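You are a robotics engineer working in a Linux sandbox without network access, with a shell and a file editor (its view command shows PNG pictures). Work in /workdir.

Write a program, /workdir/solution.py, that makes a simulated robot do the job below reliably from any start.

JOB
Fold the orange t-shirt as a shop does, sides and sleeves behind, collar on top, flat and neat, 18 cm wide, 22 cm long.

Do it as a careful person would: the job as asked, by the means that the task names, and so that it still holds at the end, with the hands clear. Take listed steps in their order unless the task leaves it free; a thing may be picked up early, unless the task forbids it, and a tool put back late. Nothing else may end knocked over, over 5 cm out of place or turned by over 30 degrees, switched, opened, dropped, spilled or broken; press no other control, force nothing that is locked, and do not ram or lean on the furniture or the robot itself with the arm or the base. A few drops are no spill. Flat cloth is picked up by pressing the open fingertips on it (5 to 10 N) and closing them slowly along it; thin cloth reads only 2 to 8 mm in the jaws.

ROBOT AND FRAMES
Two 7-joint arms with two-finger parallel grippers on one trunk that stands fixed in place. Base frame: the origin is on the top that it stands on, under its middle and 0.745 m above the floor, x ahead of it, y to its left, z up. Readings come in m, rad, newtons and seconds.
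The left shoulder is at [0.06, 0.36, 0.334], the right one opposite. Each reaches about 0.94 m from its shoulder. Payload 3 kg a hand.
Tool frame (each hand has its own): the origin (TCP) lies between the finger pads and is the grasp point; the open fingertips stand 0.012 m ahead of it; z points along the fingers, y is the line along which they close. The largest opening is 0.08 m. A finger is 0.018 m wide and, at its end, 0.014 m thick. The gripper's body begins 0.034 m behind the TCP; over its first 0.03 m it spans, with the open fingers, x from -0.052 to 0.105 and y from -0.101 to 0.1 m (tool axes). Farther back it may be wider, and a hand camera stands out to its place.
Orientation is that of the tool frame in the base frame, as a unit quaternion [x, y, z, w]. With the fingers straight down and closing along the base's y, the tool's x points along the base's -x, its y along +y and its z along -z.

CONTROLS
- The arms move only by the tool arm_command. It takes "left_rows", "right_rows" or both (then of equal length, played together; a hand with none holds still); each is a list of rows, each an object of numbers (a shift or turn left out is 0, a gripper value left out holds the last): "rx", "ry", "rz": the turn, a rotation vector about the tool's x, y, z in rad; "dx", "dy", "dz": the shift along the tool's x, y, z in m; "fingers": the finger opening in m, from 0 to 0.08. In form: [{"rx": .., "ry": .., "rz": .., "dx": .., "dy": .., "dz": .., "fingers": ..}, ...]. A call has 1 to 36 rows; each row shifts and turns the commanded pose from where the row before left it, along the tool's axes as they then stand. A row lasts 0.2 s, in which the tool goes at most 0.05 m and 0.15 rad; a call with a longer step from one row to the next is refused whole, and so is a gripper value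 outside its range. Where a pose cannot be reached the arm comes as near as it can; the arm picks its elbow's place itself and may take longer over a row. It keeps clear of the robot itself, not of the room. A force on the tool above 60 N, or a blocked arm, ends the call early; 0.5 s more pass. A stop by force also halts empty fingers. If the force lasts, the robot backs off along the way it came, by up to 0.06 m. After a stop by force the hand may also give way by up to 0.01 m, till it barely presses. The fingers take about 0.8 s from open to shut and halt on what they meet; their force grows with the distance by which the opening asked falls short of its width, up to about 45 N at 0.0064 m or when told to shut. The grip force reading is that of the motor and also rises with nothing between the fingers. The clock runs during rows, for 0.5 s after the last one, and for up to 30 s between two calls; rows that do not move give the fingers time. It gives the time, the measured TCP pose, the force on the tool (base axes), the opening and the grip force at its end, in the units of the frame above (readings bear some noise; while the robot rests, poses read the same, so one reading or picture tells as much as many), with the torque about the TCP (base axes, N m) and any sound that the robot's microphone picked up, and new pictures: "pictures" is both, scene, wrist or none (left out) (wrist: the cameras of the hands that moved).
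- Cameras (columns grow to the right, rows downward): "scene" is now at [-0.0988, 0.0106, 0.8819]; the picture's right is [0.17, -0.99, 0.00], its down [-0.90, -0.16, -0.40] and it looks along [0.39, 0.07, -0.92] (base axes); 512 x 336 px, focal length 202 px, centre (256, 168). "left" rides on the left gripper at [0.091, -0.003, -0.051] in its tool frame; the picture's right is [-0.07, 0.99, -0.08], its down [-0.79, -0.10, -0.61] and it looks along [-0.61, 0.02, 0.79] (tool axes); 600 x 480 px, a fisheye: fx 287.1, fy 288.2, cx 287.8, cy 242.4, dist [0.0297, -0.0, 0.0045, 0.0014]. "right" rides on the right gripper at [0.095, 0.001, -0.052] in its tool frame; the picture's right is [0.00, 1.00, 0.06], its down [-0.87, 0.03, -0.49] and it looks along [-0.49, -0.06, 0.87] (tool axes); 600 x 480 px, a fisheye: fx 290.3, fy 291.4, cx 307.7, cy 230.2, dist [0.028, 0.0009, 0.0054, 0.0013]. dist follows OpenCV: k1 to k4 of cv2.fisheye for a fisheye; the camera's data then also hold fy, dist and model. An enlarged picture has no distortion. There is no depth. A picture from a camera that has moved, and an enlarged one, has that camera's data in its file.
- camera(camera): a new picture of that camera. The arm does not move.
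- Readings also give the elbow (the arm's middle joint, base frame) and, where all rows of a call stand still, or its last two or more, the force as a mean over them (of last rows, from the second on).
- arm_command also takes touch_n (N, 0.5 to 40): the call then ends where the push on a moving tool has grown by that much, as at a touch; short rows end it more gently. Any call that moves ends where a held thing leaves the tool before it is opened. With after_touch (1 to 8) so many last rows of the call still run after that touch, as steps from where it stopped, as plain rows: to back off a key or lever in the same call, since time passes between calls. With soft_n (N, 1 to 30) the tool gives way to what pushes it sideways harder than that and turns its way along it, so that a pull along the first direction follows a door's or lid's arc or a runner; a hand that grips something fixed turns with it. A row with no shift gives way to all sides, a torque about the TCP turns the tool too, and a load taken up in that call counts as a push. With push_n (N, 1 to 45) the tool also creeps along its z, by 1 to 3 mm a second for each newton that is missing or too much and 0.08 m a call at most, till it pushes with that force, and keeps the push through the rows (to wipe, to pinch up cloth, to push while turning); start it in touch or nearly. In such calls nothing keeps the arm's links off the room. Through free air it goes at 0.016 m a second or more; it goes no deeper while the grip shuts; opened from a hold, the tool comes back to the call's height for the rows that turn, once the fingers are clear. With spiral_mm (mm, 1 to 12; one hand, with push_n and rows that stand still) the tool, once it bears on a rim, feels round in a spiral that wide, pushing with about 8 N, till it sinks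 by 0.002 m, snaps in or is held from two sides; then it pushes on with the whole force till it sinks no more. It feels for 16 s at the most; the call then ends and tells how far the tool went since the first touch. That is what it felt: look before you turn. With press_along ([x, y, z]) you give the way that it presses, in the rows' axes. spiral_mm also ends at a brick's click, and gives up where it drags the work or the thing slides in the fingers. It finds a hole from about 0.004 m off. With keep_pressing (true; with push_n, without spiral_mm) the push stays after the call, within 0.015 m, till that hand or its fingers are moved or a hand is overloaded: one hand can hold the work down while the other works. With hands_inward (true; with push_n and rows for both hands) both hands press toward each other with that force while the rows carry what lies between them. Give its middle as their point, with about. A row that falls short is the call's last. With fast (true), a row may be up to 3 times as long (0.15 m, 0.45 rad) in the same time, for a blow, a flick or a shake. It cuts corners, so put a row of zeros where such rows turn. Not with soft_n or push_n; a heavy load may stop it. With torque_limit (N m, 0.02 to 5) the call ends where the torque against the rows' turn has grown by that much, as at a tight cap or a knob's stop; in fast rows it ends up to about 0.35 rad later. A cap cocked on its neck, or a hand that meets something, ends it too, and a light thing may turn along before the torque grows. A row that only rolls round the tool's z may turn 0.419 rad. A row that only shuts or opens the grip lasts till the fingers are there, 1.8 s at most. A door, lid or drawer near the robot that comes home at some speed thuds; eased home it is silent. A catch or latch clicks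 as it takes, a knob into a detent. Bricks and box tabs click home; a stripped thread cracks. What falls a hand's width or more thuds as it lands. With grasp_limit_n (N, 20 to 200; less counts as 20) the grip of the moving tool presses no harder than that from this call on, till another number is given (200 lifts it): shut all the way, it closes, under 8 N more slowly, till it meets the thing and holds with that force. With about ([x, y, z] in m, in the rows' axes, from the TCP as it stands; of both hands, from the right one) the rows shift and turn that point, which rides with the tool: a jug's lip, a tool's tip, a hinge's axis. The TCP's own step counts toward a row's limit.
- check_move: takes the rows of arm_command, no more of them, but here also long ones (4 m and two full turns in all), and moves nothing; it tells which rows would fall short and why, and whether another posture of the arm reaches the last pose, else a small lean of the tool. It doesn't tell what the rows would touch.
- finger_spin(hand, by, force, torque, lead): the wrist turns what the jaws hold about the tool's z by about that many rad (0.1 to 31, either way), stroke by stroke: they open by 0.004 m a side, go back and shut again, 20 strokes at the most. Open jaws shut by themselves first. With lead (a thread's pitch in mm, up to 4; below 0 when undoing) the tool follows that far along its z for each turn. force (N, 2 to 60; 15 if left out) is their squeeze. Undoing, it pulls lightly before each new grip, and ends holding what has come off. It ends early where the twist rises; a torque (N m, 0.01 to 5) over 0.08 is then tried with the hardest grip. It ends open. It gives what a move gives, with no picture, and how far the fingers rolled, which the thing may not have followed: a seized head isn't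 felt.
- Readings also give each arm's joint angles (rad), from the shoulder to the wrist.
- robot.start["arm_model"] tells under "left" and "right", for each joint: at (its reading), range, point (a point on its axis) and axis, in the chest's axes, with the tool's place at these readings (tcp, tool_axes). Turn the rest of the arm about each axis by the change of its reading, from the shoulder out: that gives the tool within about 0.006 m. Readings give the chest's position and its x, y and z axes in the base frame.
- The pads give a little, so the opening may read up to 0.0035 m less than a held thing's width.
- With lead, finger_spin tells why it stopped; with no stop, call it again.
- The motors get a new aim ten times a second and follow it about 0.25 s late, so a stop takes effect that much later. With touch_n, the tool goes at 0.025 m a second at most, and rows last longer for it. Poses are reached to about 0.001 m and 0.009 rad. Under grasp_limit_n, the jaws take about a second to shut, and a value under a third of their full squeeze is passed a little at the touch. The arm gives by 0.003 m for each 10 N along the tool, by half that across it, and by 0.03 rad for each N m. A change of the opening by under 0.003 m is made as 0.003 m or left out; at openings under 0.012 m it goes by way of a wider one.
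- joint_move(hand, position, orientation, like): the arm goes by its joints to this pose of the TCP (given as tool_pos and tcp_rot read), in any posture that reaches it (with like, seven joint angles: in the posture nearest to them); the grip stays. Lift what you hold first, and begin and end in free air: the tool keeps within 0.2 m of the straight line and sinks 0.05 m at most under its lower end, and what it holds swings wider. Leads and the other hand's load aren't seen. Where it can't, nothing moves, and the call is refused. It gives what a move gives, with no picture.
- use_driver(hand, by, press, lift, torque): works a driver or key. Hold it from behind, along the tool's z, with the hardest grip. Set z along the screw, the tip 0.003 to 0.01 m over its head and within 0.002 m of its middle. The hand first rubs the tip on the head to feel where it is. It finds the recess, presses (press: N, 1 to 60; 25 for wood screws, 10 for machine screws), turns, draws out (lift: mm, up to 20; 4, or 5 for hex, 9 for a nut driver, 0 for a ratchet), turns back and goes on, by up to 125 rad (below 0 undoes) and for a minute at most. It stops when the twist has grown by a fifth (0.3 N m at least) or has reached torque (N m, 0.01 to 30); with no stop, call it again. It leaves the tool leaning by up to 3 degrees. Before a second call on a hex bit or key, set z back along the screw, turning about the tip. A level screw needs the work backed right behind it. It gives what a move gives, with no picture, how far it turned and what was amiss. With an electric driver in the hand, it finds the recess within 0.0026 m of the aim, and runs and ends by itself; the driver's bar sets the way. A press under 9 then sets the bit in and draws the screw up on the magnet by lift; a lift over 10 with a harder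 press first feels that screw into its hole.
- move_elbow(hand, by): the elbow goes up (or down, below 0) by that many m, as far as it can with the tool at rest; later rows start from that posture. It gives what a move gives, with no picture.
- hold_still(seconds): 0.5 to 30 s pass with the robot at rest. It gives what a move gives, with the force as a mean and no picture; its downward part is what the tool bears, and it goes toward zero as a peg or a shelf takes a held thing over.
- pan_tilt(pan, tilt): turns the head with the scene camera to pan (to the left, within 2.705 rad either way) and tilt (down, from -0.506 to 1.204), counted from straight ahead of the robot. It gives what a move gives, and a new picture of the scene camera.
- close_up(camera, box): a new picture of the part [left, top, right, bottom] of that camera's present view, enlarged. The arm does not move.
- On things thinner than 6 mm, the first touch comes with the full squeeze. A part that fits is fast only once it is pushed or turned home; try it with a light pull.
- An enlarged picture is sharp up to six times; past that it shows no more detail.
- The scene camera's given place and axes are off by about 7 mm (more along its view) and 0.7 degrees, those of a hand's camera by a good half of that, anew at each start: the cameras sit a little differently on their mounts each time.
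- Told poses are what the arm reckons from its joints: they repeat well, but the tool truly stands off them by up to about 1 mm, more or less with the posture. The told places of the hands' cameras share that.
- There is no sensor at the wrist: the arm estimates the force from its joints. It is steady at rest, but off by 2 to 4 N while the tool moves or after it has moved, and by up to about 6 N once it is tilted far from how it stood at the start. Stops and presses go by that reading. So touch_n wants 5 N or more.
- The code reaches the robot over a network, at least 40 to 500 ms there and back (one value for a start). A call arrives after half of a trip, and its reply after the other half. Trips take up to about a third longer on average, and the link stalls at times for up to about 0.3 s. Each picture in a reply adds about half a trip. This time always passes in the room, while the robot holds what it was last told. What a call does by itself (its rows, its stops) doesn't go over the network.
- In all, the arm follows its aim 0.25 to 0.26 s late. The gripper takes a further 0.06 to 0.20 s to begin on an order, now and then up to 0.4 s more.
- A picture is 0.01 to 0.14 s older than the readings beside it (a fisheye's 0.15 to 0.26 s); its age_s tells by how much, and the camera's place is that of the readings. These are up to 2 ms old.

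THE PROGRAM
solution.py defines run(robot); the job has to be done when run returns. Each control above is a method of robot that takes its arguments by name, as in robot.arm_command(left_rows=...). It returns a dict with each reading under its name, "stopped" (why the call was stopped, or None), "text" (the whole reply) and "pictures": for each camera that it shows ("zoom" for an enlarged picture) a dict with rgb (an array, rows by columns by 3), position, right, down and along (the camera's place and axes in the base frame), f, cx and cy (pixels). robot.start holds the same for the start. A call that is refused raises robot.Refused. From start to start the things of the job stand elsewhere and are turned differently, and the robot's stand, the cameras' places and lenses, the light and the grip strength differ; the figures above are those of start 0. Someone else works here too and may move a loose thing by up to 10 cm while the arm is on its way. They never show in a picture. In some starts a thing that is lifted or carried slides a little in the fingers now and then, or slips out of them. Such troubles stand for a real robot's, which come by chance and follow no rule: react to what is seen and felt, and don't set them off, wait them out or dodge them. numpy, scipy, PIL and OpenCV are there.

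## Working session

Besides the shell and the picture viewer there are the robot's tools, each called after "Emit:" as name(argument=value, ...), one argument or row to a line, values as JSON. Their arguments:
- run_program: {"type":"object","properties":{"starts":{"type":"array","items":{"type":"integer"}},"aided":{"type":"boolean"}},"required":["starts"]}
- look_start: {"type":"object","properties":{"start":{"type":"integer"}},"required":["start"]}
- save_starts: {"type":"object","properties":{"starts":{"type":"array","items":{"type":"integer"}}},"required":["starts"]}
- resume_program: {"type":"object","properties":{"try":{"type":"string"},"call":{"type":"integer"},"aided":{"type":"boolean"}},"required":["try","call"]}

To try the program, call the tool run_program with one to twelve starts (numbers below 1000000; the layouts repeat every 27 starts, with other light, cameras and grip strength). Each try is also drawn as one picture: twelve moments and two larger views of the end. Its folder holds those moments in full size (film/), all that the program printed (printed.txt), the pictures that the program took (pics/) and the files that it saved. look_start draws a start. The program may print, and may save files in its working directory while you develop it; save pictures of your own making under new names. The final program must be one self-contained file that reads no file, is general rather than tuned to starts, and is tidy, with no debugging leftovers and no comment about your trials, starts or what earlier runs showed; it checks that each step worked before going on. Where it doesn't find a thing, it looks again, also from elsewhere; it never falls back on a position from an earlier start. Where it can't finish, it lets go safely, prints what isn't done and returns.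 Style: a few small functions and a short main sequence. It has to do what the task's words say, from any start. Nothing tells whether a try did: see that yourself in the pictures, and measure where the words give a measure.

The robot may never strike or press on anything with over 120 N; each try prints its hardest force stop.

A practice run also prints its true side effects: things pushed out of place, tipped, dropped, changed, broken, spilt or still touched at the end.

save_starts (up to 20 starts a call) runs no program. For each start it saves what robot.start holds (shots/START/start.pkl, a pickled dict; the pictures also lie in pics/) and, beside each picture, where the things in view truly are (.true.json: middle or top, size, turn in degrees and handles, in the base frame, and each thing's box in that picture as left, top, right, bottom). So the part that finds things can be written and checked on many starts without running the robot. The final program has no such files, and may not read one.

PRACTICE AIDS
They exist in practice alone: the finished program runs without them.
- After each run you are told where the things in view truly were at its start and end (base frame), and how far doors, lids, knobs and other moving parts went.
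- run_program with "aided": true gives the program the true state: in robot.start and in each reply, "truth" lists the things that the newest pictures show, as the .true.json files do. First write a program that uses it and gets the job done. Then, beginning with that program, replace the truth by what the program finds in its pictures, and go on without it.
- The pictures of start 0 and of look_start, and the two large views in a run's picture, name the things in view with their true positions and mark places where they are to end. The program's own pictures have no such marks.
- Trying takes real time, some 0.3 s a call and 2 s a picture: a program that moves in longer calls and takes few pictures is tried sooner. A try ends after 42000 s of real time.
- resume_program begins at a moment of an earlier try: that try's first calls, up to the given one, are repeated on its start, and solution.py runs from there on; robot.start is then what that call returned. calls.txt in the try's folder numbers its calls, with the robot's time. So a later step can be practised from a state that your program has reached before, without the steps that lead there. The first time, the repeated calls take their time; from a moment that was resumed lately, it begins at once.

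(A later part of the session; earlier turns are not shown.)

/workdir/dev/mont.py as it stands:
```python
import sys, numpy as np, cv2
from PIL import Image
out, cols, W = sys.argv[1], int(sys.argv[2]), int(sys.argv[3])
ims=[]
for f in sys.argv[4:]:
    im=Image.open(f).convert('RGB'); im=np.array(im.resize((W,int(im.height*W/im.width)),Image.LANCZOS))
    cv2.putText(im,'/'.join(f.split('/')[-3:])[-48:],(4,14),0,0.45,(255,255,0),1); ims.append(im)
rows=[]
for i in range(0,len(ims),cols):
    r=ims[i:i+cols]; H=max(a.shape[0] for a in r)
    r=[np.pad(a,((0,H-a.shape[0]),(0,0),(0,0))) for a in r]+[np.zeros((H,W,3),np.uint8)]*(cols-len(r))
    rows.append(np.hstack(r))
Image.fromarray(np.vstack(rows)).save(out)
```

View /workdir/dev/m2.png

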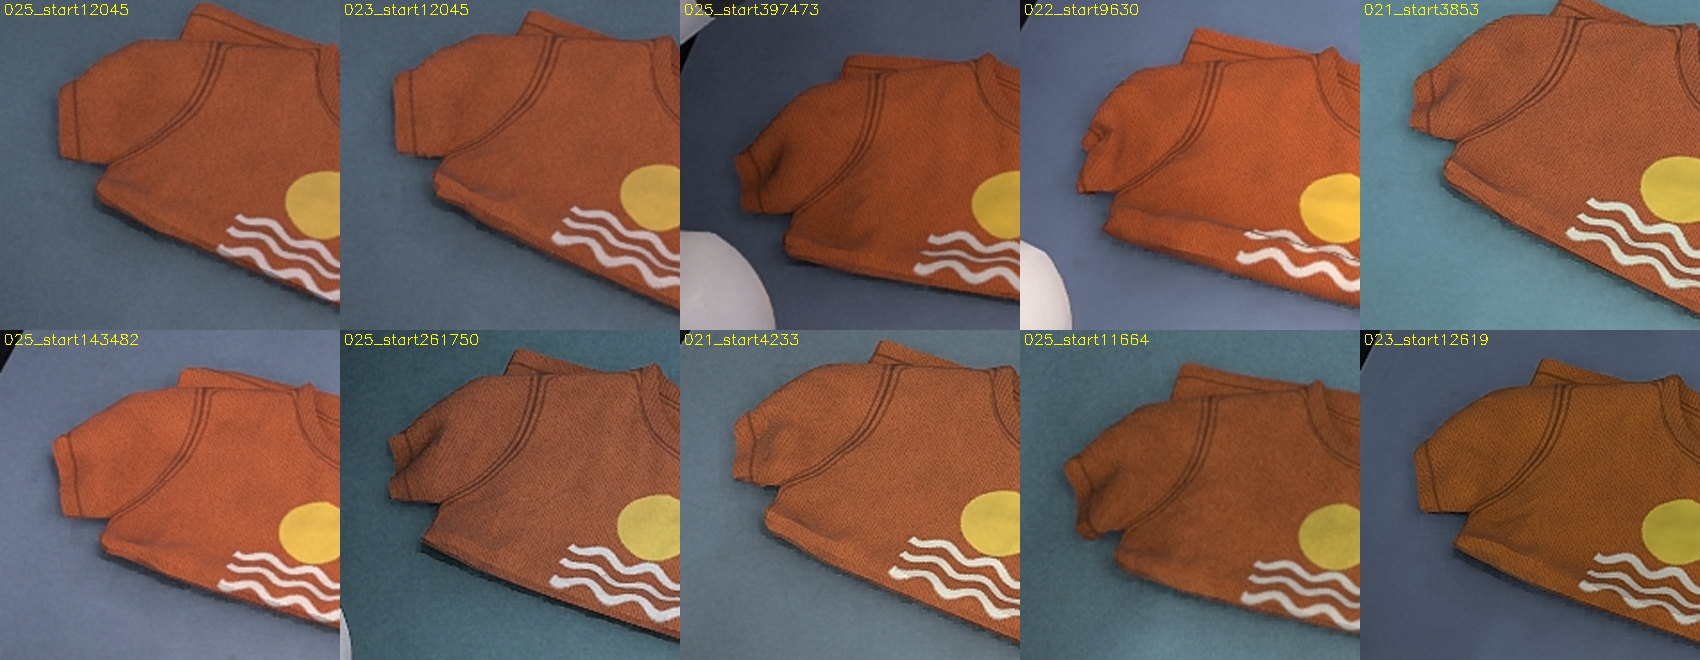

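```bash
cd /workdir && cat dev/main.py && echo ------- && cat dev/r1.py && echo ------ && cat dev/r2.py && echo ----- && cat dev/wrap.py
```

```text
"""Fold an orange t-shirt that lies open and face up, the way a shop does.

The shirt is never turned over. Both hands pinch it on a fold line, lift it till it hangs, and lay it
down so that the hanging ends land underneath: first the lower half, then the sides and sleeves.
Lengths are in metres. A hand pose is (x, y, z, yaw, pitch, roll), counted from fingers straight down.
"""
from collections import namedtuple
from contextlib import suppress

import cv2
import numpy as np
from scipy.ndimage import binary_fill_holes
from scipy.optimize import least_squares
from scipy.spatial import cKDTree
from scipy.spatial.transform import Rotation
from scipy.stats import siegelslopes

WIDTH, LENGTH, TOLERANCE = 0.18, 0.22, 0.02

# Half of a t-shirt's cut as (distance from the hem, distance from the middle); both are scaled to fit.
CUT = np.array([(0.0, 0.0), (0.0, 0.166), (0.262, 0.166), (0.247, 0.205), (0.341, 0.264),
                (0.396, 0.169), (0.439, 0.064), (0.449, 0.056), (0.437, 0.034), (0.436, 0.0)])
WAIST, WAIST_GRIP, SIDE_GRIP = 0.228, 0.14, -0.081

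# Ways of the hands as (distance from the spot where the shirt is laid, height above the table).
HALF_HANG = [(0.0, 0.265)]
HALF_DOWN = [(0.0, 0.225), (-0.06, 0.203), (-0.13, 0.147), (-0.235, 0.03)]
SIDES_HANG = [(-0.03, 0.385), (-0.10, 0.375)]
SIDES_OUT = [(-0.10, 0.32), (0.115, 0.155), (0.135, 0.148)]
SIDES_OVER = [(0.092, 0.178)]
SIDES_DOWN = [(-0.002, 0.079), (-0.035, 0.056), (-0.057, 0.037)]

HANDS = ("left", "right")
FINGERS_DOWN = Rotation.from_quat([0, 1, 0, 0])
PARKED = {"left": [0.36, 0.36, 0.36, -np.pi / 2, 0, 0], "right": [0.33, -0.27, 0.36, np.pi / 2, 0, 0]}
ELBOW_OUT = [-0.7, 0.8, 1.45, 2.1, -0.75, 1.25, -2.05]  # leaves room beside the left arm for the right
LEFT_SHOULDER, LEAST_REACH, HAND_ROOM = np.array([0.06, 0.36]), 0.295, 0.135
OPENING, WAIST_OPENING, HOVER, PINCH_HEIGHT = 0.065, 0.04, 0.12, 0.016
ANY_CLOTH, ONE_LAYER, TWO_LAYERS = 0.0012, 0.0022, 0.005  # least readings of the shut jaws
ATTEMPTS = [(7, 0.014), (9, 0.02), (10, 0.028)]  # press of a pinch in N, and how far the cloth may have moved
RIM_HEIGHT = 0.011  # of folded cloth above the table
MOUNT_SPREAD = [0.004, 0.004, 0.008, 0.007, 0.007, 0.007]

Shirt = namedtuple("Shirt", "frame scale mount")


class Unfinished(Exception):
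    """A step has failed; the message tells how."""


class Frame:
    """A place and heading on the table, with coordinates (along, left, up)."""

    def __init__(self, origin, angle):
        self.origin, self.angle = np.array(origin), angle
        self.axes = Rotation.from_euler("z", angle).as_matrix().T

    def at(self, along, left=0.0, up=0.0):
        return self.origin + np.array([along, left, up]) @ self.axes

    def local(self, points):
        return (points - self.origin) @ self.axes.T

    def pose(self, along, left, up, turn=0.0, lean=0.0):
        """A hand pose; lean tips the top of the hand ahead."""
        return np.r_[self.at(along, left, up), self.angle + turn, lean * self.axes[0, :2] * [1, -1]]


# ---------------------------------------------------------------- moving

def attitude(pose):
    return Rotation.from_euler("zyx", pose[3:]) * FINGERS_DOWN


def row_between(start, end):
    to_tool = attitude(start).inv()
    change = np.r_[to_tool.apply(end[:3] - start[:3]), (to_tool * attitude(end)).as_rotvec()]
    return dict(zip(("dx", "dy", "dz", "rx", "ry", "rz"), change.tolist()))


def paced(ways, step):
    """Cut the hands' ways into rows that keep time with each other, and start and end gently."""
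    legs = np.diff(ways, axis=1)
    rows = np.maximum(np.linalg.norm(legs[..., :3], axis=2) / step, np.abs(legs[..., 3:]).sum(axis=2) / 0.14)
    marks = np.r_[0, np.cumsum(rows.max(axis=0) + 1e-6)]
    pace = np.convolve(np.ones(int(np.ceil(marks[-1]))), np.ones(4))
    times = np.r_[0, np.cumsum(pace)] / pace.sum() * marks[-1]
    return [np.column_stack([np.interp(times, marks, values) for values in way.T]) for way in ways]


class Arms:
    """Both hands, with their commanded poses and the latest readings."""

    def __init__(self, robot):
        self.robot, self.reading = robot, robot.start
        self.pose = {hand: np.zeros(6) for hand in HANDS}
        self.follow(HANDS, 0.0)

    def follow(self, hands, slack):
        """Take over the measured pose where it has left the commanded one."""
        for hand in hands:
            angles = (Rotation.from_quat(self.reading[hand + "_tcp_rot"]) * FINGERS_DOWN).as_euler("zyx")
            shift = self.reading[hand + "_tool_pos"] - self.pose[hand][:3]
            turn = (angles - self.pose[hand][3:] + np.pi) % (2 * np.pi) - np.pi
            self.pose[hand] = self.pose[hand] + np.r_[shift * (np.linalg.norm(shift) > slack),
                                                      turn * (np.linalg.norm(turn) > 0.025)]

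    def note(self, reading, hands, in_touch=False):
        """Keep the readings of a move, which may end early only where it is meant to touch."""
        self.reading = reading
        self.follow(hands, 0.0 if in_touch else 0.003)
        if reading["stopped"] and not in_touch:
            raise Unfinished(f"a move was stopped ({reading['stopped']})")
        if "out of reach" in reading["text"]:
            raise Unfinished("a place is out of reach")

    def command(self, rows, **options):
        reading = self.robot.arm_command(**{hand + "_rows": rows[hand] for hand in rows}, **options)
        self.note(reading, rows, "touch_n" in options or "push_n" in options)

    def move(self, ways, step=0.045, fingers=None, **options):
        """Take each named hand to a pose, or through a list of poses."""
        paths = dict(zip(ways, paced([np.vstack([self.pose[hand], ways[hand]]) for hand in ways], step)))
        grip = {} if fingers is None else {"fingers": fingers}
        for first in range(0, max(map(len, paths.values())) - 1, 36):
            rows = {}
            for hand, path in paths.items():
                part = path[first:first + 37]
                rows[hand] = [{**row_between(*pair), **grip} for pair in zip(part, part[1:])]
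                self.pose[hand] = part[-1]
            self.command(rows, **options)
            if self.reading["stopped"]:
                break

    def swing(self, hand, pose, posture):
        """Take a hand to a pose by its joints, in the arm posture nearest to the given one."""
        reading = self.robot.joint_move(hand=hand, position=pose[:3].tolist(),
                                        orientation=attitude(pose).as_quat().tolist(), like=posture)
        self.pose[hand] = pose
        self.note(reading, [hand])

    def to_height(self, hands, z, **options):
        self.move({hand: np.r_[self.pose[hand][:2], z, self.pose[hand][3:]] for hand in hands}, **options)

    def touch(self, hand):
        self.to_height([hand], self.pose[hand][2] - 0.07, step=0.004, touch_n=6)
        if not self.reading["stopped"]:
            raise Unfinished("the fingers did not meet the cloth")

    def jaws(self, widths, **options):
        self.command(dict.fromkeys(HANDS, [{"fingers": float(width)} for width in widths]), **options)

    def holding(self, thickness=ANY_CLOTH):
        return tuple(hand for hand in HANDS if thickness < self.reading[hand + "_gripper_width"] < 0.02)

    def picture(self):
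        self.command({"left": [{}]}, pictures="wrist")
        return self.reading["pictures"]["left"]

    def park(self):
        self.to_height(HANDS, 0.3, fingers=OPENING)
        for hand in reversed(HANDS):
            self.move({hand: PARKED[hand]})


# ---------------------------------------------------------------- seeing

def on_table(picture, pixels, z, mount=np.zeros(6)):
    """Where the pixels' rays meet the level z. mount corrects the camera's told place and axes."""
    xy = (pixels - [picture["cx"], picture["cy"]]) / [picture["f"], picture.get("fy", picture["f"])]
    ahead = np.ones(len(xy))
    if picture.get("model") == "fisheye":
        angle = radius = np.linalg.norm(xy, axis=1) + 1e-9
        for _ in range(6):
            angle = radius / np.polyval([*picture["dist"][::-1], 1], angle ** 2)
        ahead = radius / np.tan(angle)
    axes = np.array([picture["right"], picture["down"], picture["along"]])
    place = picture["position"] + mount[:3] @ axes
    rays = np.c_[xy, ahead] @ Rotation.from_rotvec(mount[3:]).as_matrix().T @ axes
    return place + rays * (z - place[2]) / np.minimum(rays[:, 2:], -1e-3)


def cloth_mask(picture):
    """The orange patch of a picture that has the most colour in it, its print included."""
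    red, _, blue = cv2.split(cv2.GaussianBlur(picture["rgb"].astype(np.float32), (0, 0), 0.8))
    orange = ((red - blue) / (red + blue + 20) > 0.2).astype(np.uint8)
    orange = cv2.morphologyEx(orange, cv2.MORPH_OPEN, np.ones((3, 3)))
    patches = cv2.connectedComponents(orange)[1]
    best = np.bincount(patches.ravel(), (orange * (red - blue) ** 2).ravel()).argmax()
    return binary_fill_holes(orange * (patches == best)).astype(np.uint8)


def cloth_edge(picture):
    """Pixels on the cloth's rim, without those where only the view ends."""
    border = cv2.morphologyEx(cloth_mask(picture), cv2.MORPH_GRADIENT, np.ones((3, 3)))
    pixels = np.argwhere(border)[::5, ::-1]
    return pixels[np.linalg.norm(pixels - [picture["cx"], picture["cy"]], axis=1) < 1.05 * picture["f"]]


def outline(shirt):
    """Points all round the open shirt."""
    side = np.vstack([np.linspace(a, b, int(np.linalg.norm(b - a) / 0.0004)) for a, b in zip(CUT, CUT[1:])])
    return shirt.frame.origin + (shirt.scale * np.vstack([side, side * [1, -1]])) @ shirt.frame.axes[:2]


def gaps(points, line):
    """How far each point lies from the nearest point of a line, seen from above."""
    return cKDTree(line[:, :2]).query(points[:, :2])[0]


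def fit_shirt(pictures):
    """Fit the open shirt and the hand camera's mounting error together; None if they don't fit."""
    views = [(picture, cloth_edge(picture)) for picture in pictures]
    if min(len(edge) for _, edge in views) < 50:
        return None
    middle = on_table(*views[0], 0.0).mean(axis=0)
    guess = np.r_[middle[0] - 0.25, middle[1], 0.0, 0.0, 1.0, 1.0, np.zeros(6)]
    spread = np.r_[0.1, 0.1, 0.01, 0.4, 0.03, 0.03, MOUNT_SPREAD]

    def shirt(values):
        return Shirt(Frame(values[:3], values[3]), values[4:6], values[6:])

    def errors(values):
        return gaps(np.vstack([on_table(*view, values[2], values[6:]) for view in views]), outline(shirt(values)))

    def misfit(values, reach):
        return np.r_[np.sin(np.arctan(errors(values) / reach)), 0.5 * (values - guess) / spread]

    best = guess
    for reach in (0.15, 0.03, 0.006):
        best = least_squares(misfit, best, x_scale=spread, max_nfev=20, args=(reach,)).x
    return shirt(best) if np.percentile(errors(best), 80) < 0.012 else None


def waist(shirt):
    """A frame on the line at which the open shirt is folded in half."""
    return Frame(shirt.frame.at(WAIST * shirt.scale[0]), shirt.frame.angle)


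def table_features(picture, shirt, contrast):
    """Points of the table's level at which the picture shows an edge other than the shirt's."""
    light = np.log(cv2.GaussianBlur(picture["rgb"].astype(np.float32), (0, 0), 1.0) + 10)
    steps = cv2.morphologyEx(light, cv2.MORPH_GRADIENT, np.ones((5, 5))).max(axis=2)
    steps[cv2.dilate(cloth_mask(picture), np.ones((13, 13))) > 0] = 0
    return on_table(picture, np.argwhere(steps > contrast)[:, ::-1], shirt.frame.origin[2], shirt.mount)


def find_wall(picture, shirt):
    """A frame on the table's far edge that faces the wall behind it."""
    points = table_features(picture, shirt, 0.5)
    chest = shirt.frame.at(0.35)
    points = points[points[:, 0] > chest[0]]
    lanes = chest[1] + np.linspace(-0.18, 0.18, 19)
    ends = [points[np.abs(points[:, 1] - y) < 0.005, 0].min(initial=1.0) for y in lanes]
    slope, x = siegelslopes(ends, lanes)
    return Frame([x, 0.0, chest[2]], -np.arctan(slope))


def find_corner(picture, shirt, wall):
    """The far right corner of the free table, between the wall and the things beside the shirt."""
    points = table_features(picture, shirt, 0.28)
    clutter = wall.local(points[(points[:, 0] > 0.22) & (points[:, 1] < waist(shirt).origin[1])])
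    return Frame(wall.at(0.0, clutter[clutter[:, 0] < -0.04, 1].max(initial=-1.0)), wall.angle)


def glimpse(arms):
    """The rough middle of the shirt by the head camera, which looks around if need be."""
    for pan in (None, 0.0, 0.7, -0.7):
        if pan is None:
            reply = arms.robot.camera(camera="scene")
        else:
            arms.move({"left": PARKED["left"]})
            reply = arms.robot.pan_tilt(pan=pan, tilt=1.1)
        picture = reply["pictures"]["scene"]
        points = on_table(picture, np.argwhere(cloth_mask(picture))[:, ::-1], 0.0)
        points = points[(points[:, 0] > 0) & (np.linalg.norm(points, axis=1) < 0.85)]
        if len(points) > 400:
            return Frame(points.mean(axis=0), 0.0)
    raise Unfinished("no orange shirt is in sight")


def survey(arms):
    """Find the open shirt and the free part of the table, from three views of the left hand's camera."""
    for _ in range(3):
        middle, pictures = glimpse(arms), []
        for along, up, turn in ((0.055, 0.37, -np.pi), (-0.06, 0.37, 0.0), (0.08, 0.26, 0.0)):
            arms.move({"left": middle.pose(along, 0.0, up, turn)}, fingers=OPENING)
            pictures.append(arms.picture())
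        shirt = fit_shirt(pictures)
        if shirt:
            return shirt, find_corner(pictures[1], shirt, find_wall(pictures[2], shirt))
        arms.move({"left": PARKED["left"]})
    raise Unfinished("it does not lie open and flat")


def rim(arms, shirt, z):
    """The cloth's rim at the level z, as the left hand's camera now sees it."""
    picture = arms.picture()
    return on_table(picture, cloth_edge(picture), z, shirt.mount)


def lies_still(arms, shirt, earlier_rim, slack):
    """Whether the cloth under the hovering hands is where it was seen, as far as no finger can hide it."""
    points, hand = rim(arms, shirt, earlier_rim[0, 2]), arms.pose["left"]
    points = points[attitude(hand).inv().apply(points - hand[:3])[:, 0] > -0.08]
    return len(points) > 50 and np.percentile(gaps(points, earlier_rim), 80) < slack


def near_edge(points, rough):
    """A frame on the rim's straight edge toward the robot, in line with the middle of the cloth."""
    turn = np.radians(cv2.minAreaRect(points[:, :2].astype(np.float32))[2]) - rough.angle
    frame = Frame(rough.origin, rough.angle + (turn + np.pi / 4) % (np.pi / 2) - np.pi / 4)
    for _ in range(2):
        along, left, _ = frame.local(points).T
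        edge = along < along.min() + 0.02
        slope, offset = siegelslopes(along[edge], left[edge])
        frame = Frame(frame.at(offset), frame.angle - np.arctan(slope))
    hull = cv2.moments(cv2.convexHull(frame.local(points)[:, :2].astype(np.float32)))
    return Frame(frame.at(0.0, hull["m01"] / hull["m00"]), frame.angle)


def find_fold(arms, shirt, place):
    """Look down on the folded shirt: a frame on the middle of its waist fold, and its rim."""
    for _ in range(3):
        arms.move({"left": place.pose(0.03, 0.0, 0.33, lean=0.2)})
        points = rim(arms, shirt, place.origin[2] + RIM_HEIGHT)
        if len(points) > 50 and np.linalg.norm(points.mean(axis=0) - place.origin) < 0.06:
            return near_edge(points, place), points
        arms.move({"left": PARKED["left"]})
        place = Frame(glimpse(arms).at(0.0, up=place.origin[2]), place.angle)
    raise Unfinished("it was lost from sight")


# ---------------------------------------------------------------- folding

def waist_grips(frame, way, lean=0.0):
    """Poses with the hands side by side on the waist; they lean ahead as they come back toward the robot."""
    return {hand: [frame.pose(along, side * WAIST_GRIP, up, -side * np.pi / 2, -lean * along / LENGTH)
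                   for along, up in way] for hand, side in zip(HANDS, (1, -1))}


def side_grips(frame, way):
    """Poses with the left hand at the shoulder and the right at the waist fold, leaning apart."""
    return {"left": [frame.pose(LENGTH / 2 - 0.04, left, up, -np.pi, 0.15) for left, up in way],
            "right": [frame.pose(0.016 - LENGTH / 2, left, up, 0.0, -0.15) for left, up in way]}


def free_spot(arms, corner, wish, room, turn=0.0):
    """The place nearest the wish that has this room ahead and to the right, at the level that the hands feel."""
    along, left, _ = corner.local(np.r_[wish, 0.0])
    level = np.mean([arms.pose[hand][2] for hand in HANDS]) - PINCH_HEIGHT
    return Frame(np.r_[corner.at(min(along, -room[0]), max(left, room[1]))[:2], level], corner.angle + turn)


def shift_needed(shirt, corner):
    """How far the open shirt must go ahead and to the left so that both hands can take it."""
    left = max(0.0, HAND_ROOM - corner.local(waist(shirt).at(0.0, -WAIST_GRIP))[1])
    x, y = waist(shirt).at(0.0, WAIST_GRIP + left)[:2] - LEFT_SHOULDER
    shift = np.array([np.sqrt(max(0.0, LEAST_REACH ** 2 - y ** 2)) - x, left])
    return np.where(shift > 0, shift + 0.015, 0.0)


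def slide(arms, shirt, shift):
    """Draw the open shirt along the table under the spread fingertips."""
    track = Frame(waist(shirt).at(0.012), np.arctan2(shift[1], shift[0]))
    turn = -np.pi if track.angle > np.pi / 4 else 0.0
    arms.move({"left": [track.pose(0.1, 0.0, up, turn) for up in (0.15, 0.04)]}, fingers=0.08)
    arms.touch("left")
    arms.move({"left": arms.pose["left"] + np.r_[shift, 0, 0, 0, 0]}, step=0.008, push_n=6)
    arms.park()


def make_room(arms):
    """Find the open shirt, and slide it until both hands have room to take it."""
    for _ in range(4):
        shirt, corner = survey(arms)
        shift = shift_needed(shirt, corner)
        if not shift.any():
            return shirt, corner
        slide(arms, shirt, shift)
    raise Unfinished("it could not be slid to a free place")


def pinch(arms, opening, force, thickness):
    """Gather the cloth under the hovering hands into their jaws; spread it again unless both have enough."""
    arms.to_height(HANDS, arms.pose["left"][2] - HOVER + 0.045, fingers=opening)
    for hand in HANDS:
        arms.touch(hand)
    widths = np.arange(opening, 0.013, -0.0085)
    arms.jaws([*widths, 0.0], push_n=force)
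    if arms.reading["stopped"]:
        arms.jaws([0.0], push_n=force)
    if arms.holding(thickness) == HANDS:
        return True
    arms.jaws(widths[::-1], push_n=force)
    return False


def carry(arms, grips):
    if arms.holding() != HANDS:
        raise Unfinished("it slipped out of the fingers")
    arms.move(grips, step=0.021)


def release(arms, away):
    """Open the jaws and draw them off the fold, toward its outside."""
    arms.jaws([0.028, 0.028])
    arms.move({hand: arms.pose[hand] + np.r_[0.01 * away[:2], 0.05, 0, 0, 0] for hand in HANDS}, step=0.02)
    arms.park()


def take_waist(arms):
    """Pinch the open shirt near both ends of its waist line."""
    for force, slack in ATTEMPTS:
        shirt, corner = make_room(arms)
        for hand, above in waist_grips(waist(shirt), [(0.0, 2 * HOVER)]).items():
            arms.move({hand: above})
        arms.move(waist_grips(waist(shirt), [(0.0, HOVER)]))
        if lies_still(arms, shirt, outline(shirt), slack) and pinch(arms, WAIST_OPENING, force, ONE_LAYER):
            return shirt, corner
        arms.park()
    raise Unfinished("it could not be picked up")


def fold_in_half(arms, shirt, corner):
    """Lay the held shirt down with its lower half underneath."""
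    spot = free_spot(arms, corner, wish=(0.60, 0.07), room=(0.115, WAIST_GRIP + HAND_ROOM + 0.01))
    reach = np.linalg.norm(spot.at(-LENGTH, WAIST_GRIP)[:2] - LEFT_SHOULDER)
    lean = np.interp(reach - LEAST_REACH, (-0.03, 0.03), (0.3, 0.0))
    carry(arms, waist_grips(waist(shirt), [(0.055, 0.13)]))
    for way in (HALF_HANG, HALF_DOWN):
        carry(arms, waist_grips(spot, way, lean))
    release(arms, -spot.axes[0])
    return Frame(spot.at(-0.13), spot.angle)


def take_side(arms, shirt, place):
    """Pinch both layers of the halved shirt at the ends of its right fold line."""
    for force, slack in ATTEMPTS:
        fold, points = find_fold(arms, shirt, place)
        if abs(fold.local(points)[:, 0].max() - LENGTH) > 2 * TOLERANCE:
            raise Unfinished("its lower half does not lie behind the chest, and its sides are still open")
        place = Frame(fold.at(LENGTH / 2), fold.angle)
        above = side_grips(place, [(SIDE_GRIP, 2 * HOVER)])
        arms.swing("left", above["left"][0], ELBOW_OUT)
        arms.move({"right": above["right"]})
        arms.move(side_grips(place, [(SIDE_GRIP, HOVER)]))
        if lies_still(arms, shirt, points, slack) and pinch(arms, OPENING, force, TWO_LAYERS):
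            return place
        arms.park()
    raise Unfinished("it could not be picked up again, so its sides are still open")


def fold_sides(arms, place, corner):
    """Lay the held shirt down with both sides and sleeves underneath, turned so that the arms have room."""
    spot = free_spot(arms, corner, wish=(0.46, 0.07), room=(0.23, 0.24), turn=0.5)
    carry(arms, side_grips(place, [(SIDE_GRIP, 0.08), (-0.02, 0.3)]))
    for way in (SIDES_HANG, SIDES_OUT, SIDES_OVER, SIDES_DOWN):
        carry(arms, side_grips(spot, way))
    release(arms, -spot.axes[1])
    return spot


def check_size(arms, shirt, place, tolerance):
    """Measure the folded shirt, and give the frame on its waist fold."""
    fold, points = find_fold(arms, shirt, place)
    width, length = sorted(cv2.minAreaRect(points[:, :2].astype(np.float32))[1])
    print(f"The folded shirt is {100 * width:.1f} cm wide and {100 * length:.1f} cm long.")
    if max(abs(width - WIDTH), abs(length - LENGTH)) > tolerance:
        raise Unfinished("it does not have the size asked for")
    return fold


def pat_flat(arms, fold):
    """Press both ends of the thick waist fold down with the spread fingertips."""
    for left in (0.026, -0.026):
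        arms.move({"left": [fold.pose(0.015, left, up) for up in (0.075, 0.055)]}, fingers=0.08)
        arms.touch("left")
        arms.move({"left": fold.pose(0.015, left, 0.075)}, step=0.02)


def let_go(arms):
    """Put down what is still held, open the hands and lift them clear."""
    with suppress(Unfinished, arms.robot.Refused):
        if arms.holding():
            arms.to_height(arms.holding(), 0.06, step=0.005, touch_n=10)
    for hand in HANDS:
        with suppress(Unfinished, arms.robot.Refused):
            arms.command({hand: [{"fingers": OPENING}]})
    with suppress(Unfinished, arms.robot.Refused):
        arms.park()


def run(robot):
    arms = Arms(robot)
    try:
        arms.move({"right": PARKED["right"]}, fingers=OPENING)
        shirt, corner = take_waist(arms)
        place = fold_in_half(arms, shirt, corner)
        place = take_side(arms, shirt, place)
        place = fold_sides(arms, place, corner)
        pat_flat(arms, check_size(arms, shirt, place, 2 * TOLERANCE))
        check_size(arms, shirt, place, TOLERANCE)
        arms.park()
    except (Unfinished, robot.Refused) as problem:
        let_go(arms)
        print(f"The shirt is not folded as asked: {problem}.")
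-------

def run(robot):
    arms = Arms(robot)
    if arms.pose['left'][1] > 0.1: P, S = ([0.323, 0.232, -0.0059], 7.1), ([0.4439, 0.2003, -0.0028], 35.7)
    else: P, S = ([0.351, 0.099, -0.0078], -4.3), ([0.46, 0.07, -0.0046], 23.8)
    place = Frame(Frame(P[0], np.radians(P[1])).at(0.11), np.radians(P[1])); spot = Frame(S[0], np.radians(S[1]))
    if arms.pose['left'][3] > 0: arms.pose['left'][3] -= 2 * np.pi
    k = [0]
    def go(frame, way, **kw):
        arms.move(side_grips(frame, way), **{'step': 0.021, **kw}, pictures='wrist'); k[0] += 1; r = arms.reading
        cv2.imwrite('s%d.png' % k[0], np.vstack([r['pictures'][h]['rgb'][50:380, 60:560, ::-1] for h in HANDS]))
        t = next((t for t in r.get('truth') or [] if 'shirt' in t['name']), None)
        if t: print(k[0], way[-1], np.round(1000 * frame.local(np.array(t['own_corners'] + [t['neck']]))).astype(int).tolist(), t['top_z'])
    steps(go, place, spot)
    release(arms, -spot.axes[1])
    arms.move({"left": spot.pose(0.03, 0.0, 0.25, lean=0.2)}, pictures='wrist'); r = arms.reading
    t = next(t for t in r['truth'] if 'shirt' in t['name']); print('end', np.round(1000 * spot.local(np.array(t['own_corners'] + [t['neck']]))).astype(int).tolist(), 'top', t['top_z'] - S[0][2])
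    im = r['pictures']['left']['rgb'][:330, 60:560, ::-1]; cv2.imwrite('s9.png', np.vstack([im, 0 * im]))
------
def steps(go, place, spot):
    go(place, [(SIDE_GRIP, 0.08), (-0.02, 0.3)]); go(spot, SIDES_HANG)
    go(spot, [(-0.10, 0.285)]); go(spot, [(-0.02, 0.275)]); go(spot, [(0.01, 0.235), (0.115, 0.155), (0.135, 0.148)]); go(spot, SIDES_OVER)
    go(spot, SIDES_DOWN)
-----


# ======== dev wrapper
import time as _time, json as _json, os as _os
_run = run
def _log(*a):
    with open('log.txt', 'a') as f: print(*a, file=f)
def _shirt(r): return next((t for t in (r.get('truth') or []) if 'shirt' in t['name']), None)
class _Spy:
    def __init__(s, robot):
        s._r = robot; s.start = robot.start; s.Refused = robot.Refused; s.n = 0; s.t0 = _time.time(); s.last = robot.start; s.sh = _shirt(robot.start)
    def __getattr__(s, name):
        def call(**kw):
            import inspect
            tag = '/'.join(f.function for f in inspect.stack()[1:7] if f.function not in ('command', 'jaws', 'move', 'inner', 'run', '<module>', 'main'))
            r = getattr(s._r, name)(**kw); s.n += 1
            if 'left_tool_pos' in r:
                s.last = r
                _log('#%d %s t=%.1f real=%.0f %s' % (s.n, tag, r['time'], _time.time() - s.t0, 'touch' if 'as much as was asked' in (r['stopped'] or '') else r['stopped'] or ''),
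                     ' | '.join('%s %s F%s w%.4f' % (h[0], np.round(r[h + '_tool_pos'], 4).tolist(), r[h + '_force'], r[h + '_gripper_width']) for h in HANDS))
                open('joints.txt', 'a').write('#%d %s %s %s %s\n' % (s.n, r['left_joint angles'], r['right_joint angles'], r['left_elbow'], r['right_elbow']))
                for line in r['text'].split('\n'):
                    if not line.startswith(('time', 'left_', 'right_', 'chest', 'head', 'pictures', 'stops so')) and 'joints allow' not in line and 'stopped' not in line: _log('     !', line[:250])
            sh = _shirt(r)
            if sh:
                if not s.sh or np.abs(np.array(sh['own_corners']) - s.sh['own_corners']).max() > 0.0015 or abs(sh['top_z'] - s.sh['top_z']) > 0.0015:
                    _log('     own', sh['own_corners'], 'neck', sh['neck'], 'top', sh['top_z'], 'corners', sh['corners'])
                s.sh = sh
                open('truth.jsonl', 'a').write(_json.dumps(dict(n=s.n, tag=tag, **sh)) + '\n')
            return r
        return call
def _hook(name, after):
    f = globals()[name]
    def inner(*a, **k):
        out = f(*a, **k); after(out, *a); return out
    globals()[name] = inner
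def _true(sh):
    c = np.array(sh['own_corners']); d = c[3] - c[2] + c[0] - c[1]
    return Frame((c[0] + c[1]) / 2, np.arctan2(d[1], d[0]) - np.pi / 2)
def _surveyed(out, arms):
    shirt, corner = out
    _log('SURVEY', np.round(waist(shirt).origin, 4), 'ang %.1f scale %.3f' % (np.degrees(shirt.frame.angle), shirt.scale[0]), 'mount', np.round(shirt.mount, 4).tolist(), 'corner', np.round(corner.origin[:2], 3), '%.1f' % np.degrees(corner.angle), 'shift', np.round(shift_needed(shirt, corner), 3))
    import pickle; pickle.dump((shirt.frame.origin, shirt.frame.angle, shirt.scale, shirt.mount), open('shirt.pkl', 'wb'))
    if arms.robot.sh:
        T = _true(arms.robot.sh)
        _log('   ERR', np.round(1000 * T.local(waist(shirt).origin), 1), '%.2f' % np.degrees(shirt.frame.angle - T.angle))
_state = {}
def _measured(out, arms, *a):
    _log('MEASURE', np.round(out[0].origin, 3), 'ang %.1f' % np.degrees(out[0].angle), 'lo', np.round(1000 * out[0].local(out[1]).min(0)[:2]), 'hi', np.round(1000 * out[0].local(out[1]).max(0)[:2]), 'rel', np.round(1000 * a[1].local(out[0].origin)[:2]), '%.1f' % np.degrees(out[0].angle - a[1].angle))
    sh = arms.robot.sh
    if sh:
        L = lambda p: np.round(1000 * out[0].local(np.array(p))).astype(int).tolist()
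        _log('   LOCAL own', L(sh['own_corners']), 'neck', L(sh['neck']), 'corners', L(sh['corners']), 'top %.0f' % (1000 * (sh['top_z'] - out[0].origin[2])))
    k = _state['k'] = _state.get('k', 0) + 1
    cv2.imwrite('measure%d.png' % k, arms.reading['pictures']['left']['rgb'][..., ::-1])
_hook('rim', lambda out, *a: _state.update(rim=out))
_hook('lies_still', lambda out, arms, shirt, ref, slack: _log('STILL', out, len(_state['rim']), np.round(1000 * np.percentile(cKDTree(ref[:, :2]).query(_state['rim'][:, :2])[0], (50, 75, 85, 95)), 1)))
_hook('free_spot', lambda out, *a: _log('SPOT', np.round(out.origin, 4), 'ang %.1f' % np.degrees(out.angle)))
_hook('fold_in_half', lambda out, arms, *a: _zoom(arms.robot, 'mid.png'))
_hook('survey', _surveyed); _hook('find_fold', _measured)
def _zoom(spy, name):
    pic = spy.camera(camera='scene')['pictures']['scene']; px = np.argwhere(cloth_mask(pic))[:, ::-1]
    c = (px.min(0) + px.max(0)) // 2; h = max(32, int((px.max(0) - px.min(0)).max() // 2 + 6))
    cv2.imwrite(name, spy.close_up(camera='scene', box=np.clip([*(c - h), *(c + h)], 0, [512, 336, 512, 336]).astype(int).tolist())['pictures']['zoom']['rgb'][..., ::-1])
def run(robot):
    spy = _Spy(robot); _log('CWD', _os.getcwd())
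    if '_variant' in globals(): _variant(robot)
    _run(spy)
    _zoom(spy, 'final.png')
```

```bash
cd /workdir && ls runs | tail -20 && cat dev/hang.py && for d in runs/02[678]_*; do echo $d; cat $d/printed.txt; ls $d; done
```

```text
024_start309666
024_start386827
024_start397473
024_start705296
024_start803313
025_start11664
025_start12045
025_start12619
025_start143482
025_start240394
025_start261750
025_start298603
025_start386827
025_start397473
025_start803313
025_start8107
025_start9429
026_start397473
027_start397473
028_start12045
import sys,glob,re,json; sys.path.insert(0,'/workdir/dev')
from main import *
rows=[]
for R in [R for a in sys.argv[1:] for R in sorted(glob.glob(f'runs/{a}_start*'))]:
    T=[json.loads(l) for l in open(R+'/truth.jsonl')]; log=open(R+'/log.txt').read(); z0=T[0]['neck'][2]-0.001
    sp=re.findall(r'SPOT \[(.*?)\] ang (\S+)',log); S0,S=[Frame(np.array(s[0].split(),float),np.radians(float(s[1]))) for s in (sp[0],sp[-1])]
    C=[t for t in T if t['tag'].startswith('carry/fold_sides')]; H=[t for t in T if t['n']<C[0]['n'] and 'lies_still' in t['tag']][-1]
    f=lambda t,i,F=S: np.round(1000*F.local(np.array((t['own_corners']+[t['neck']])[i]))).astype(int)
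    v=re.findall('VARIANT (.*)',log)
    rows.append((round(1000*(T[-1]['top_z']-z0)),R[5:8]+' '+R.split('start')[-1],'half',f(H,3,S0)+[255,0,0],'hang',f(C[-4],3)+[0,100,0],'neck',f(C[-4],4)[:2]+[0,100],'out',f(C[-3],3)[:2],'end',f(C[-1],3)[:2],'drag',f(C[-2],0)[1]-f(C[-1],0)[1],*v))
for r in sorted(rows,key=lambda r:r[0]): print(*[' '.join('%4d'%x for x in c) if isinstance(c,np.ndarray) else '%-10s'%c if i==1 else c for i,c in enumerate(r)])
runs/026_start397473
1 (-0.02, 0.3) [[84, -32, 61], [96, -32, 228], [-2, -47, 147], [-14, 33, 14], [91, -9, 238]] 0.308
2 (-0.1, 0.375) [[81, -105, 135], [96, -110, 302], [-2, -123, 221], [-22, -49, 89], [90, -89, 312]] 0.384
3 (0.0, 0.243) [[85, -6, 7], [96, -9, 174], [1, -26, 91], [-39, -14, 0], [89, 14, 184]] 0.255
4 (0.135, 0.148) [[79, -3, 0], [95, 118, 81], [1, 67, 23], [-35, -7, 0], [89, 138, 89]] 0.16
5 (0.092, 0.178) [[81, -4, 0], [95, 79, 110], [1, 59, 29], [-35, -7, 0], [88, 103, 118]] 0.19
6 (0.045, 0.128) [[78, -7, 0], [95, 43, 58], [1, 63, 20], [-35, -7, 0], [89, 59, 70]] 0.139
7 (-0.002, 0.079) [[79, -9, 0], [93, 20, 15], [0, 62, 18], [-35, -7, 0], [88, 29, 30]] 0.09
8 (-0.057, 0.037) [[84, -27, 0], [95, -15, 5], [0, 27, 17], [-34, -30, -1], [87, -14, 13]] 0.048
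calls.txt
film
film.png
pics
printed.txt
s1.png
s2.png
s3.png
s4.png
s5.png
s6.png
s7.png
s8.png
solution.py
runs/027_start397473
1 (-0.02, 0.3) [[85, -29, 62], [96, -33, 229], [-1, -46, 147], [-13, 32, 14], [91, -9, 239]] 0.307
2 (-0.1, 0.375) [[81, -105, 135], [95, -111, 302], [-2, -123, 221], [-20, -49, 88], [90, -91, 312]] 0.384
3 (-0.1, 0.285) [[85, -107, 48], [95, -110, 216], [1, -123, 132], [-14, -46, 5], [89, -88, 226]] 0.296
4 (-0.02, 0.275) [[84, -25, 38], [95, -28, 206], [0, -46, 123], [-41, 3, 1], [89, -5, 216]] 0.286
5 (0.135, 0.148) [[78, -1, 0], [95, 120, 81], [0, 69, 18], [-45, 2, -1], [89, 140, 90]] 0.16
6 (0.092, 0.178) [[79, -2, 0], [94, 80, 109], [0, 62, 27], [-45, 2, -1], [88, 102, 119]] 0.19
7 (-0.057, 0.037) [[79, -25, 0], [95, -16, 3], [-4, 31, 14], [-41, -26, -1], [87, -14, 11]] 0.048
end [[79, -24, 0], [95, -14, 3], [-3, 31, 13], [-41, -26, -1], [87, -13, 11]] top 0.047799999999999995
calls.txt
film
film.png
pics
printed.txt
s1.png
s2.png
s3.png
s4.png
s5.png
s6.png
s7.png
s9.png
solution.py
runs/028_start12045
1 (-0.02, 0.3) [[90, -54, 57], [106, -29, 229], [-8, -52, 144], [-8, 41, 10], [92, -13, 238]] 0.302
2 (-0.1, 0.375) [[91, -133, 135], [107, -109, 308], [-7, -130, 221], [-9, -44, 86], [92, -92, 317]] 0.384
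3 (-0.1, 0.285) [[91, -136, 47], [106, -111, 219], [-7, -132, 132], [-8, -40, 5], [92, -94, 227]] 0.294
4 (-0.02, 0.275) [[91, -60, 37], [106, -30, 208], [-8, -52, 122], [-39, 20, 3], [91, -11, 217]] 0.284
5 (0.135, 0.148) [[90, -14, 6], [106, 118, 83], [-7, 54, 39], [-50, 22, -1], [90, 134, 89]] 0.158
6 (0.092, 0.178) [[91, -20, 0], [105, 79, 111], [-7, 41, 42], [-50, 22, -1], [90, 98, 119]] 0.187
7 (-0.057, 0.037) [[94, -42, 0], [106, -20, 4], [-3, -2, 24], [-50, 7, -1], [90, -19, 15]] 0.052
end [[94, -38, 0], [107, -15, 5], [-1, 4, 25], [-50, 7, -1], [91, -12, 15]] top 0.0516
calls.txt
film
film.png
pics
printed.txt
s1.png
s2.png
s3.png
s4.png
s5.png
s6.png
s7.png
s9.png
solution.py
```

```bash
cd /workdir && python dev/hang.py 022 023 025 | cut -c1-200 && python dev/mont.py dev/m1.png 4 480 runs/026_start397473/s[1-8].png
```

```text
26 023 12619  half  101  192    2 hang    0   23   62 neck   91    9 out  -12  -58 end  -10  -65 drag 7
26 025 11664  half   94  197    2 hang    1   33   60 neck   89   11 out   -9  -52 end   -6  -56 drag 1
26 025 261750 half   96  188    2 hang   -6   27   64 neck   95    4 out   -1  -56 end    2  -63 drag 9
27 023 10973  half  100  182    2 hang    3   35   63 neck   91   10 out  -10  -59 end   -8  -68 drag 12 pinch2
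27 025 143482 half  102  208    2 hang   10   25   58 neck   89    8 out    9  -56 end   10  -59 drag 9
27 025 240394 half   99  190    3 hang    7   37   66 neck   97    5 out    1  -49 end    4  -52 drag 5
28 022 10195  half  133  228    5 hang   -1   34   63 neck   93    6 out   -8  -59 end   -8  -62 drag 1
28 022 9050   half   91  190    2 hang   -3   39   68 neck   90   12 out  -11  -50 end   -9  -56 drag 8 still
28 023 12810  half   96  194    2 hang    7   35   71 neck   90   13 out    3  -56 end    6  -61 drag 7
29 023 10807  half  101  182    3 hang    4   31   70 neck   87    9 out  -11  -52 end   -9  -55 drag -1 pinch1
29 025 298603 half   99  188    2 hang    3   44   66 neck  105    7 out    8  -46 end   10  -57 drag 12
30 022 8107   half  102  179    2 hang    1   32   65 neck   88    9 out   -5  -57 end   -1  -75 drag 12 pinch1
30 022 8489   half   93  181    2 hang   14   34   76 neck   91   15 out   10  -48 end   13  -56 drag 4 pinch2
30 022 9827   half  100  191    2 hang   21   20   76 neck   91    9 out   10  -54 end   11  -63 drag 11
30 023 11854  half  121  184    2 hang   -3   35   70 neck   99    7 out   -3  -56 end   -2  -64 drag 6
30 023 9429   half   96  179    3 hang  -15   26   66 neck   89    9 out   -9  -60 end   -8  -76 drag 15
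30 023 9630   half  103  177    2 hang    9   28   69 neck   86   12 out    9  -55 end   10  -70 drag 9
30 025 386827 half   99  173    2 hang    0   33   65 neck   91    9 out   -3  -52 end   -1  -63 drag 13
31 022 8310   half  103  213    2 hang    7   31   69 neck   92   10 out    0  -54 end    5  -66 drag 6 pinch1
31 022 8690   half  100  181    2 hang    4   25   70 neck   88    4 out    6  -55 end    8  -61 drag 5 pinch2
31 023 11664  half   95  201    2 hang   -9   45   70 neck   88   11 out  -23  -41 end  -23  -54 drag 17
31 023 12429  half   98  176    3 hang   -9   30   69 neck   89    6 out  -20  -54 end  -18  -64 drag 8
31 025 12619  half   99  195    1 hang   -7   36   61 neck   93    7 out  -12  -48 end  -11  -53 drag 0
31 025 803313 half  106  176    3 hang   -2   30   70 neck   88   11 out  -11  -53 end  -12  -69 drag 13
31 025 9429   half   95  173    3 hang   -2   43   65 neck   94   11 out  -18  -49 end  -10  -73 drag 14
32 022 9236   half   95  198    2 hang    8   30   69 neck   93    8 out    1  -54 end    4  -71 drag 15
32 023 8869   half   99  175    3 hang    5   31   69 neck   91    3 out   -7  -57 end   -5  -70 drag 10
33 022 9429   half   93  183    3 hang   -5   28   67 neck   83   10 out   -4  -60 end   -8  -80 drag 24
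33 022 9998   half   97  192    1 hang    2   41   65 neck   89    9 out  -14  -50 end  -11  -52 drag 7
33 023 12235  half   97  177    2 hang   -6   32   67 neck   89    9 out  -14  -49 end  -12  -65 drag 14
34 022 8869   half   99  186    3 hang   -9   37   67 neck   85   14 out  -25  -49 end  -25  -54 drag 4 pinch2
35 025 8107   half   94  178    2 hang   -1   34   68 neck   92   17 out   -4  -53 end   -4  -65 drag 18
37 023 12045  half  104  200    2 hang    2   54   85 neck   94   13 out   -2  -25 end    0  -48 drag 25
42 022 9630   half   94  172    1 hang    5   59   74 neck   82   14 out  -26  -13 end  -26  -19 drag 10
48 025 397473 half   95  182    3 hang  -20   51   88 neck   88   13 out  -39  -17 end  -34  -47 drag 24
52 025 12045  half  103  195    2 hang   -7   55   84 neck   93    6 out  -14  -24 end  -12  -47 drag 34
```

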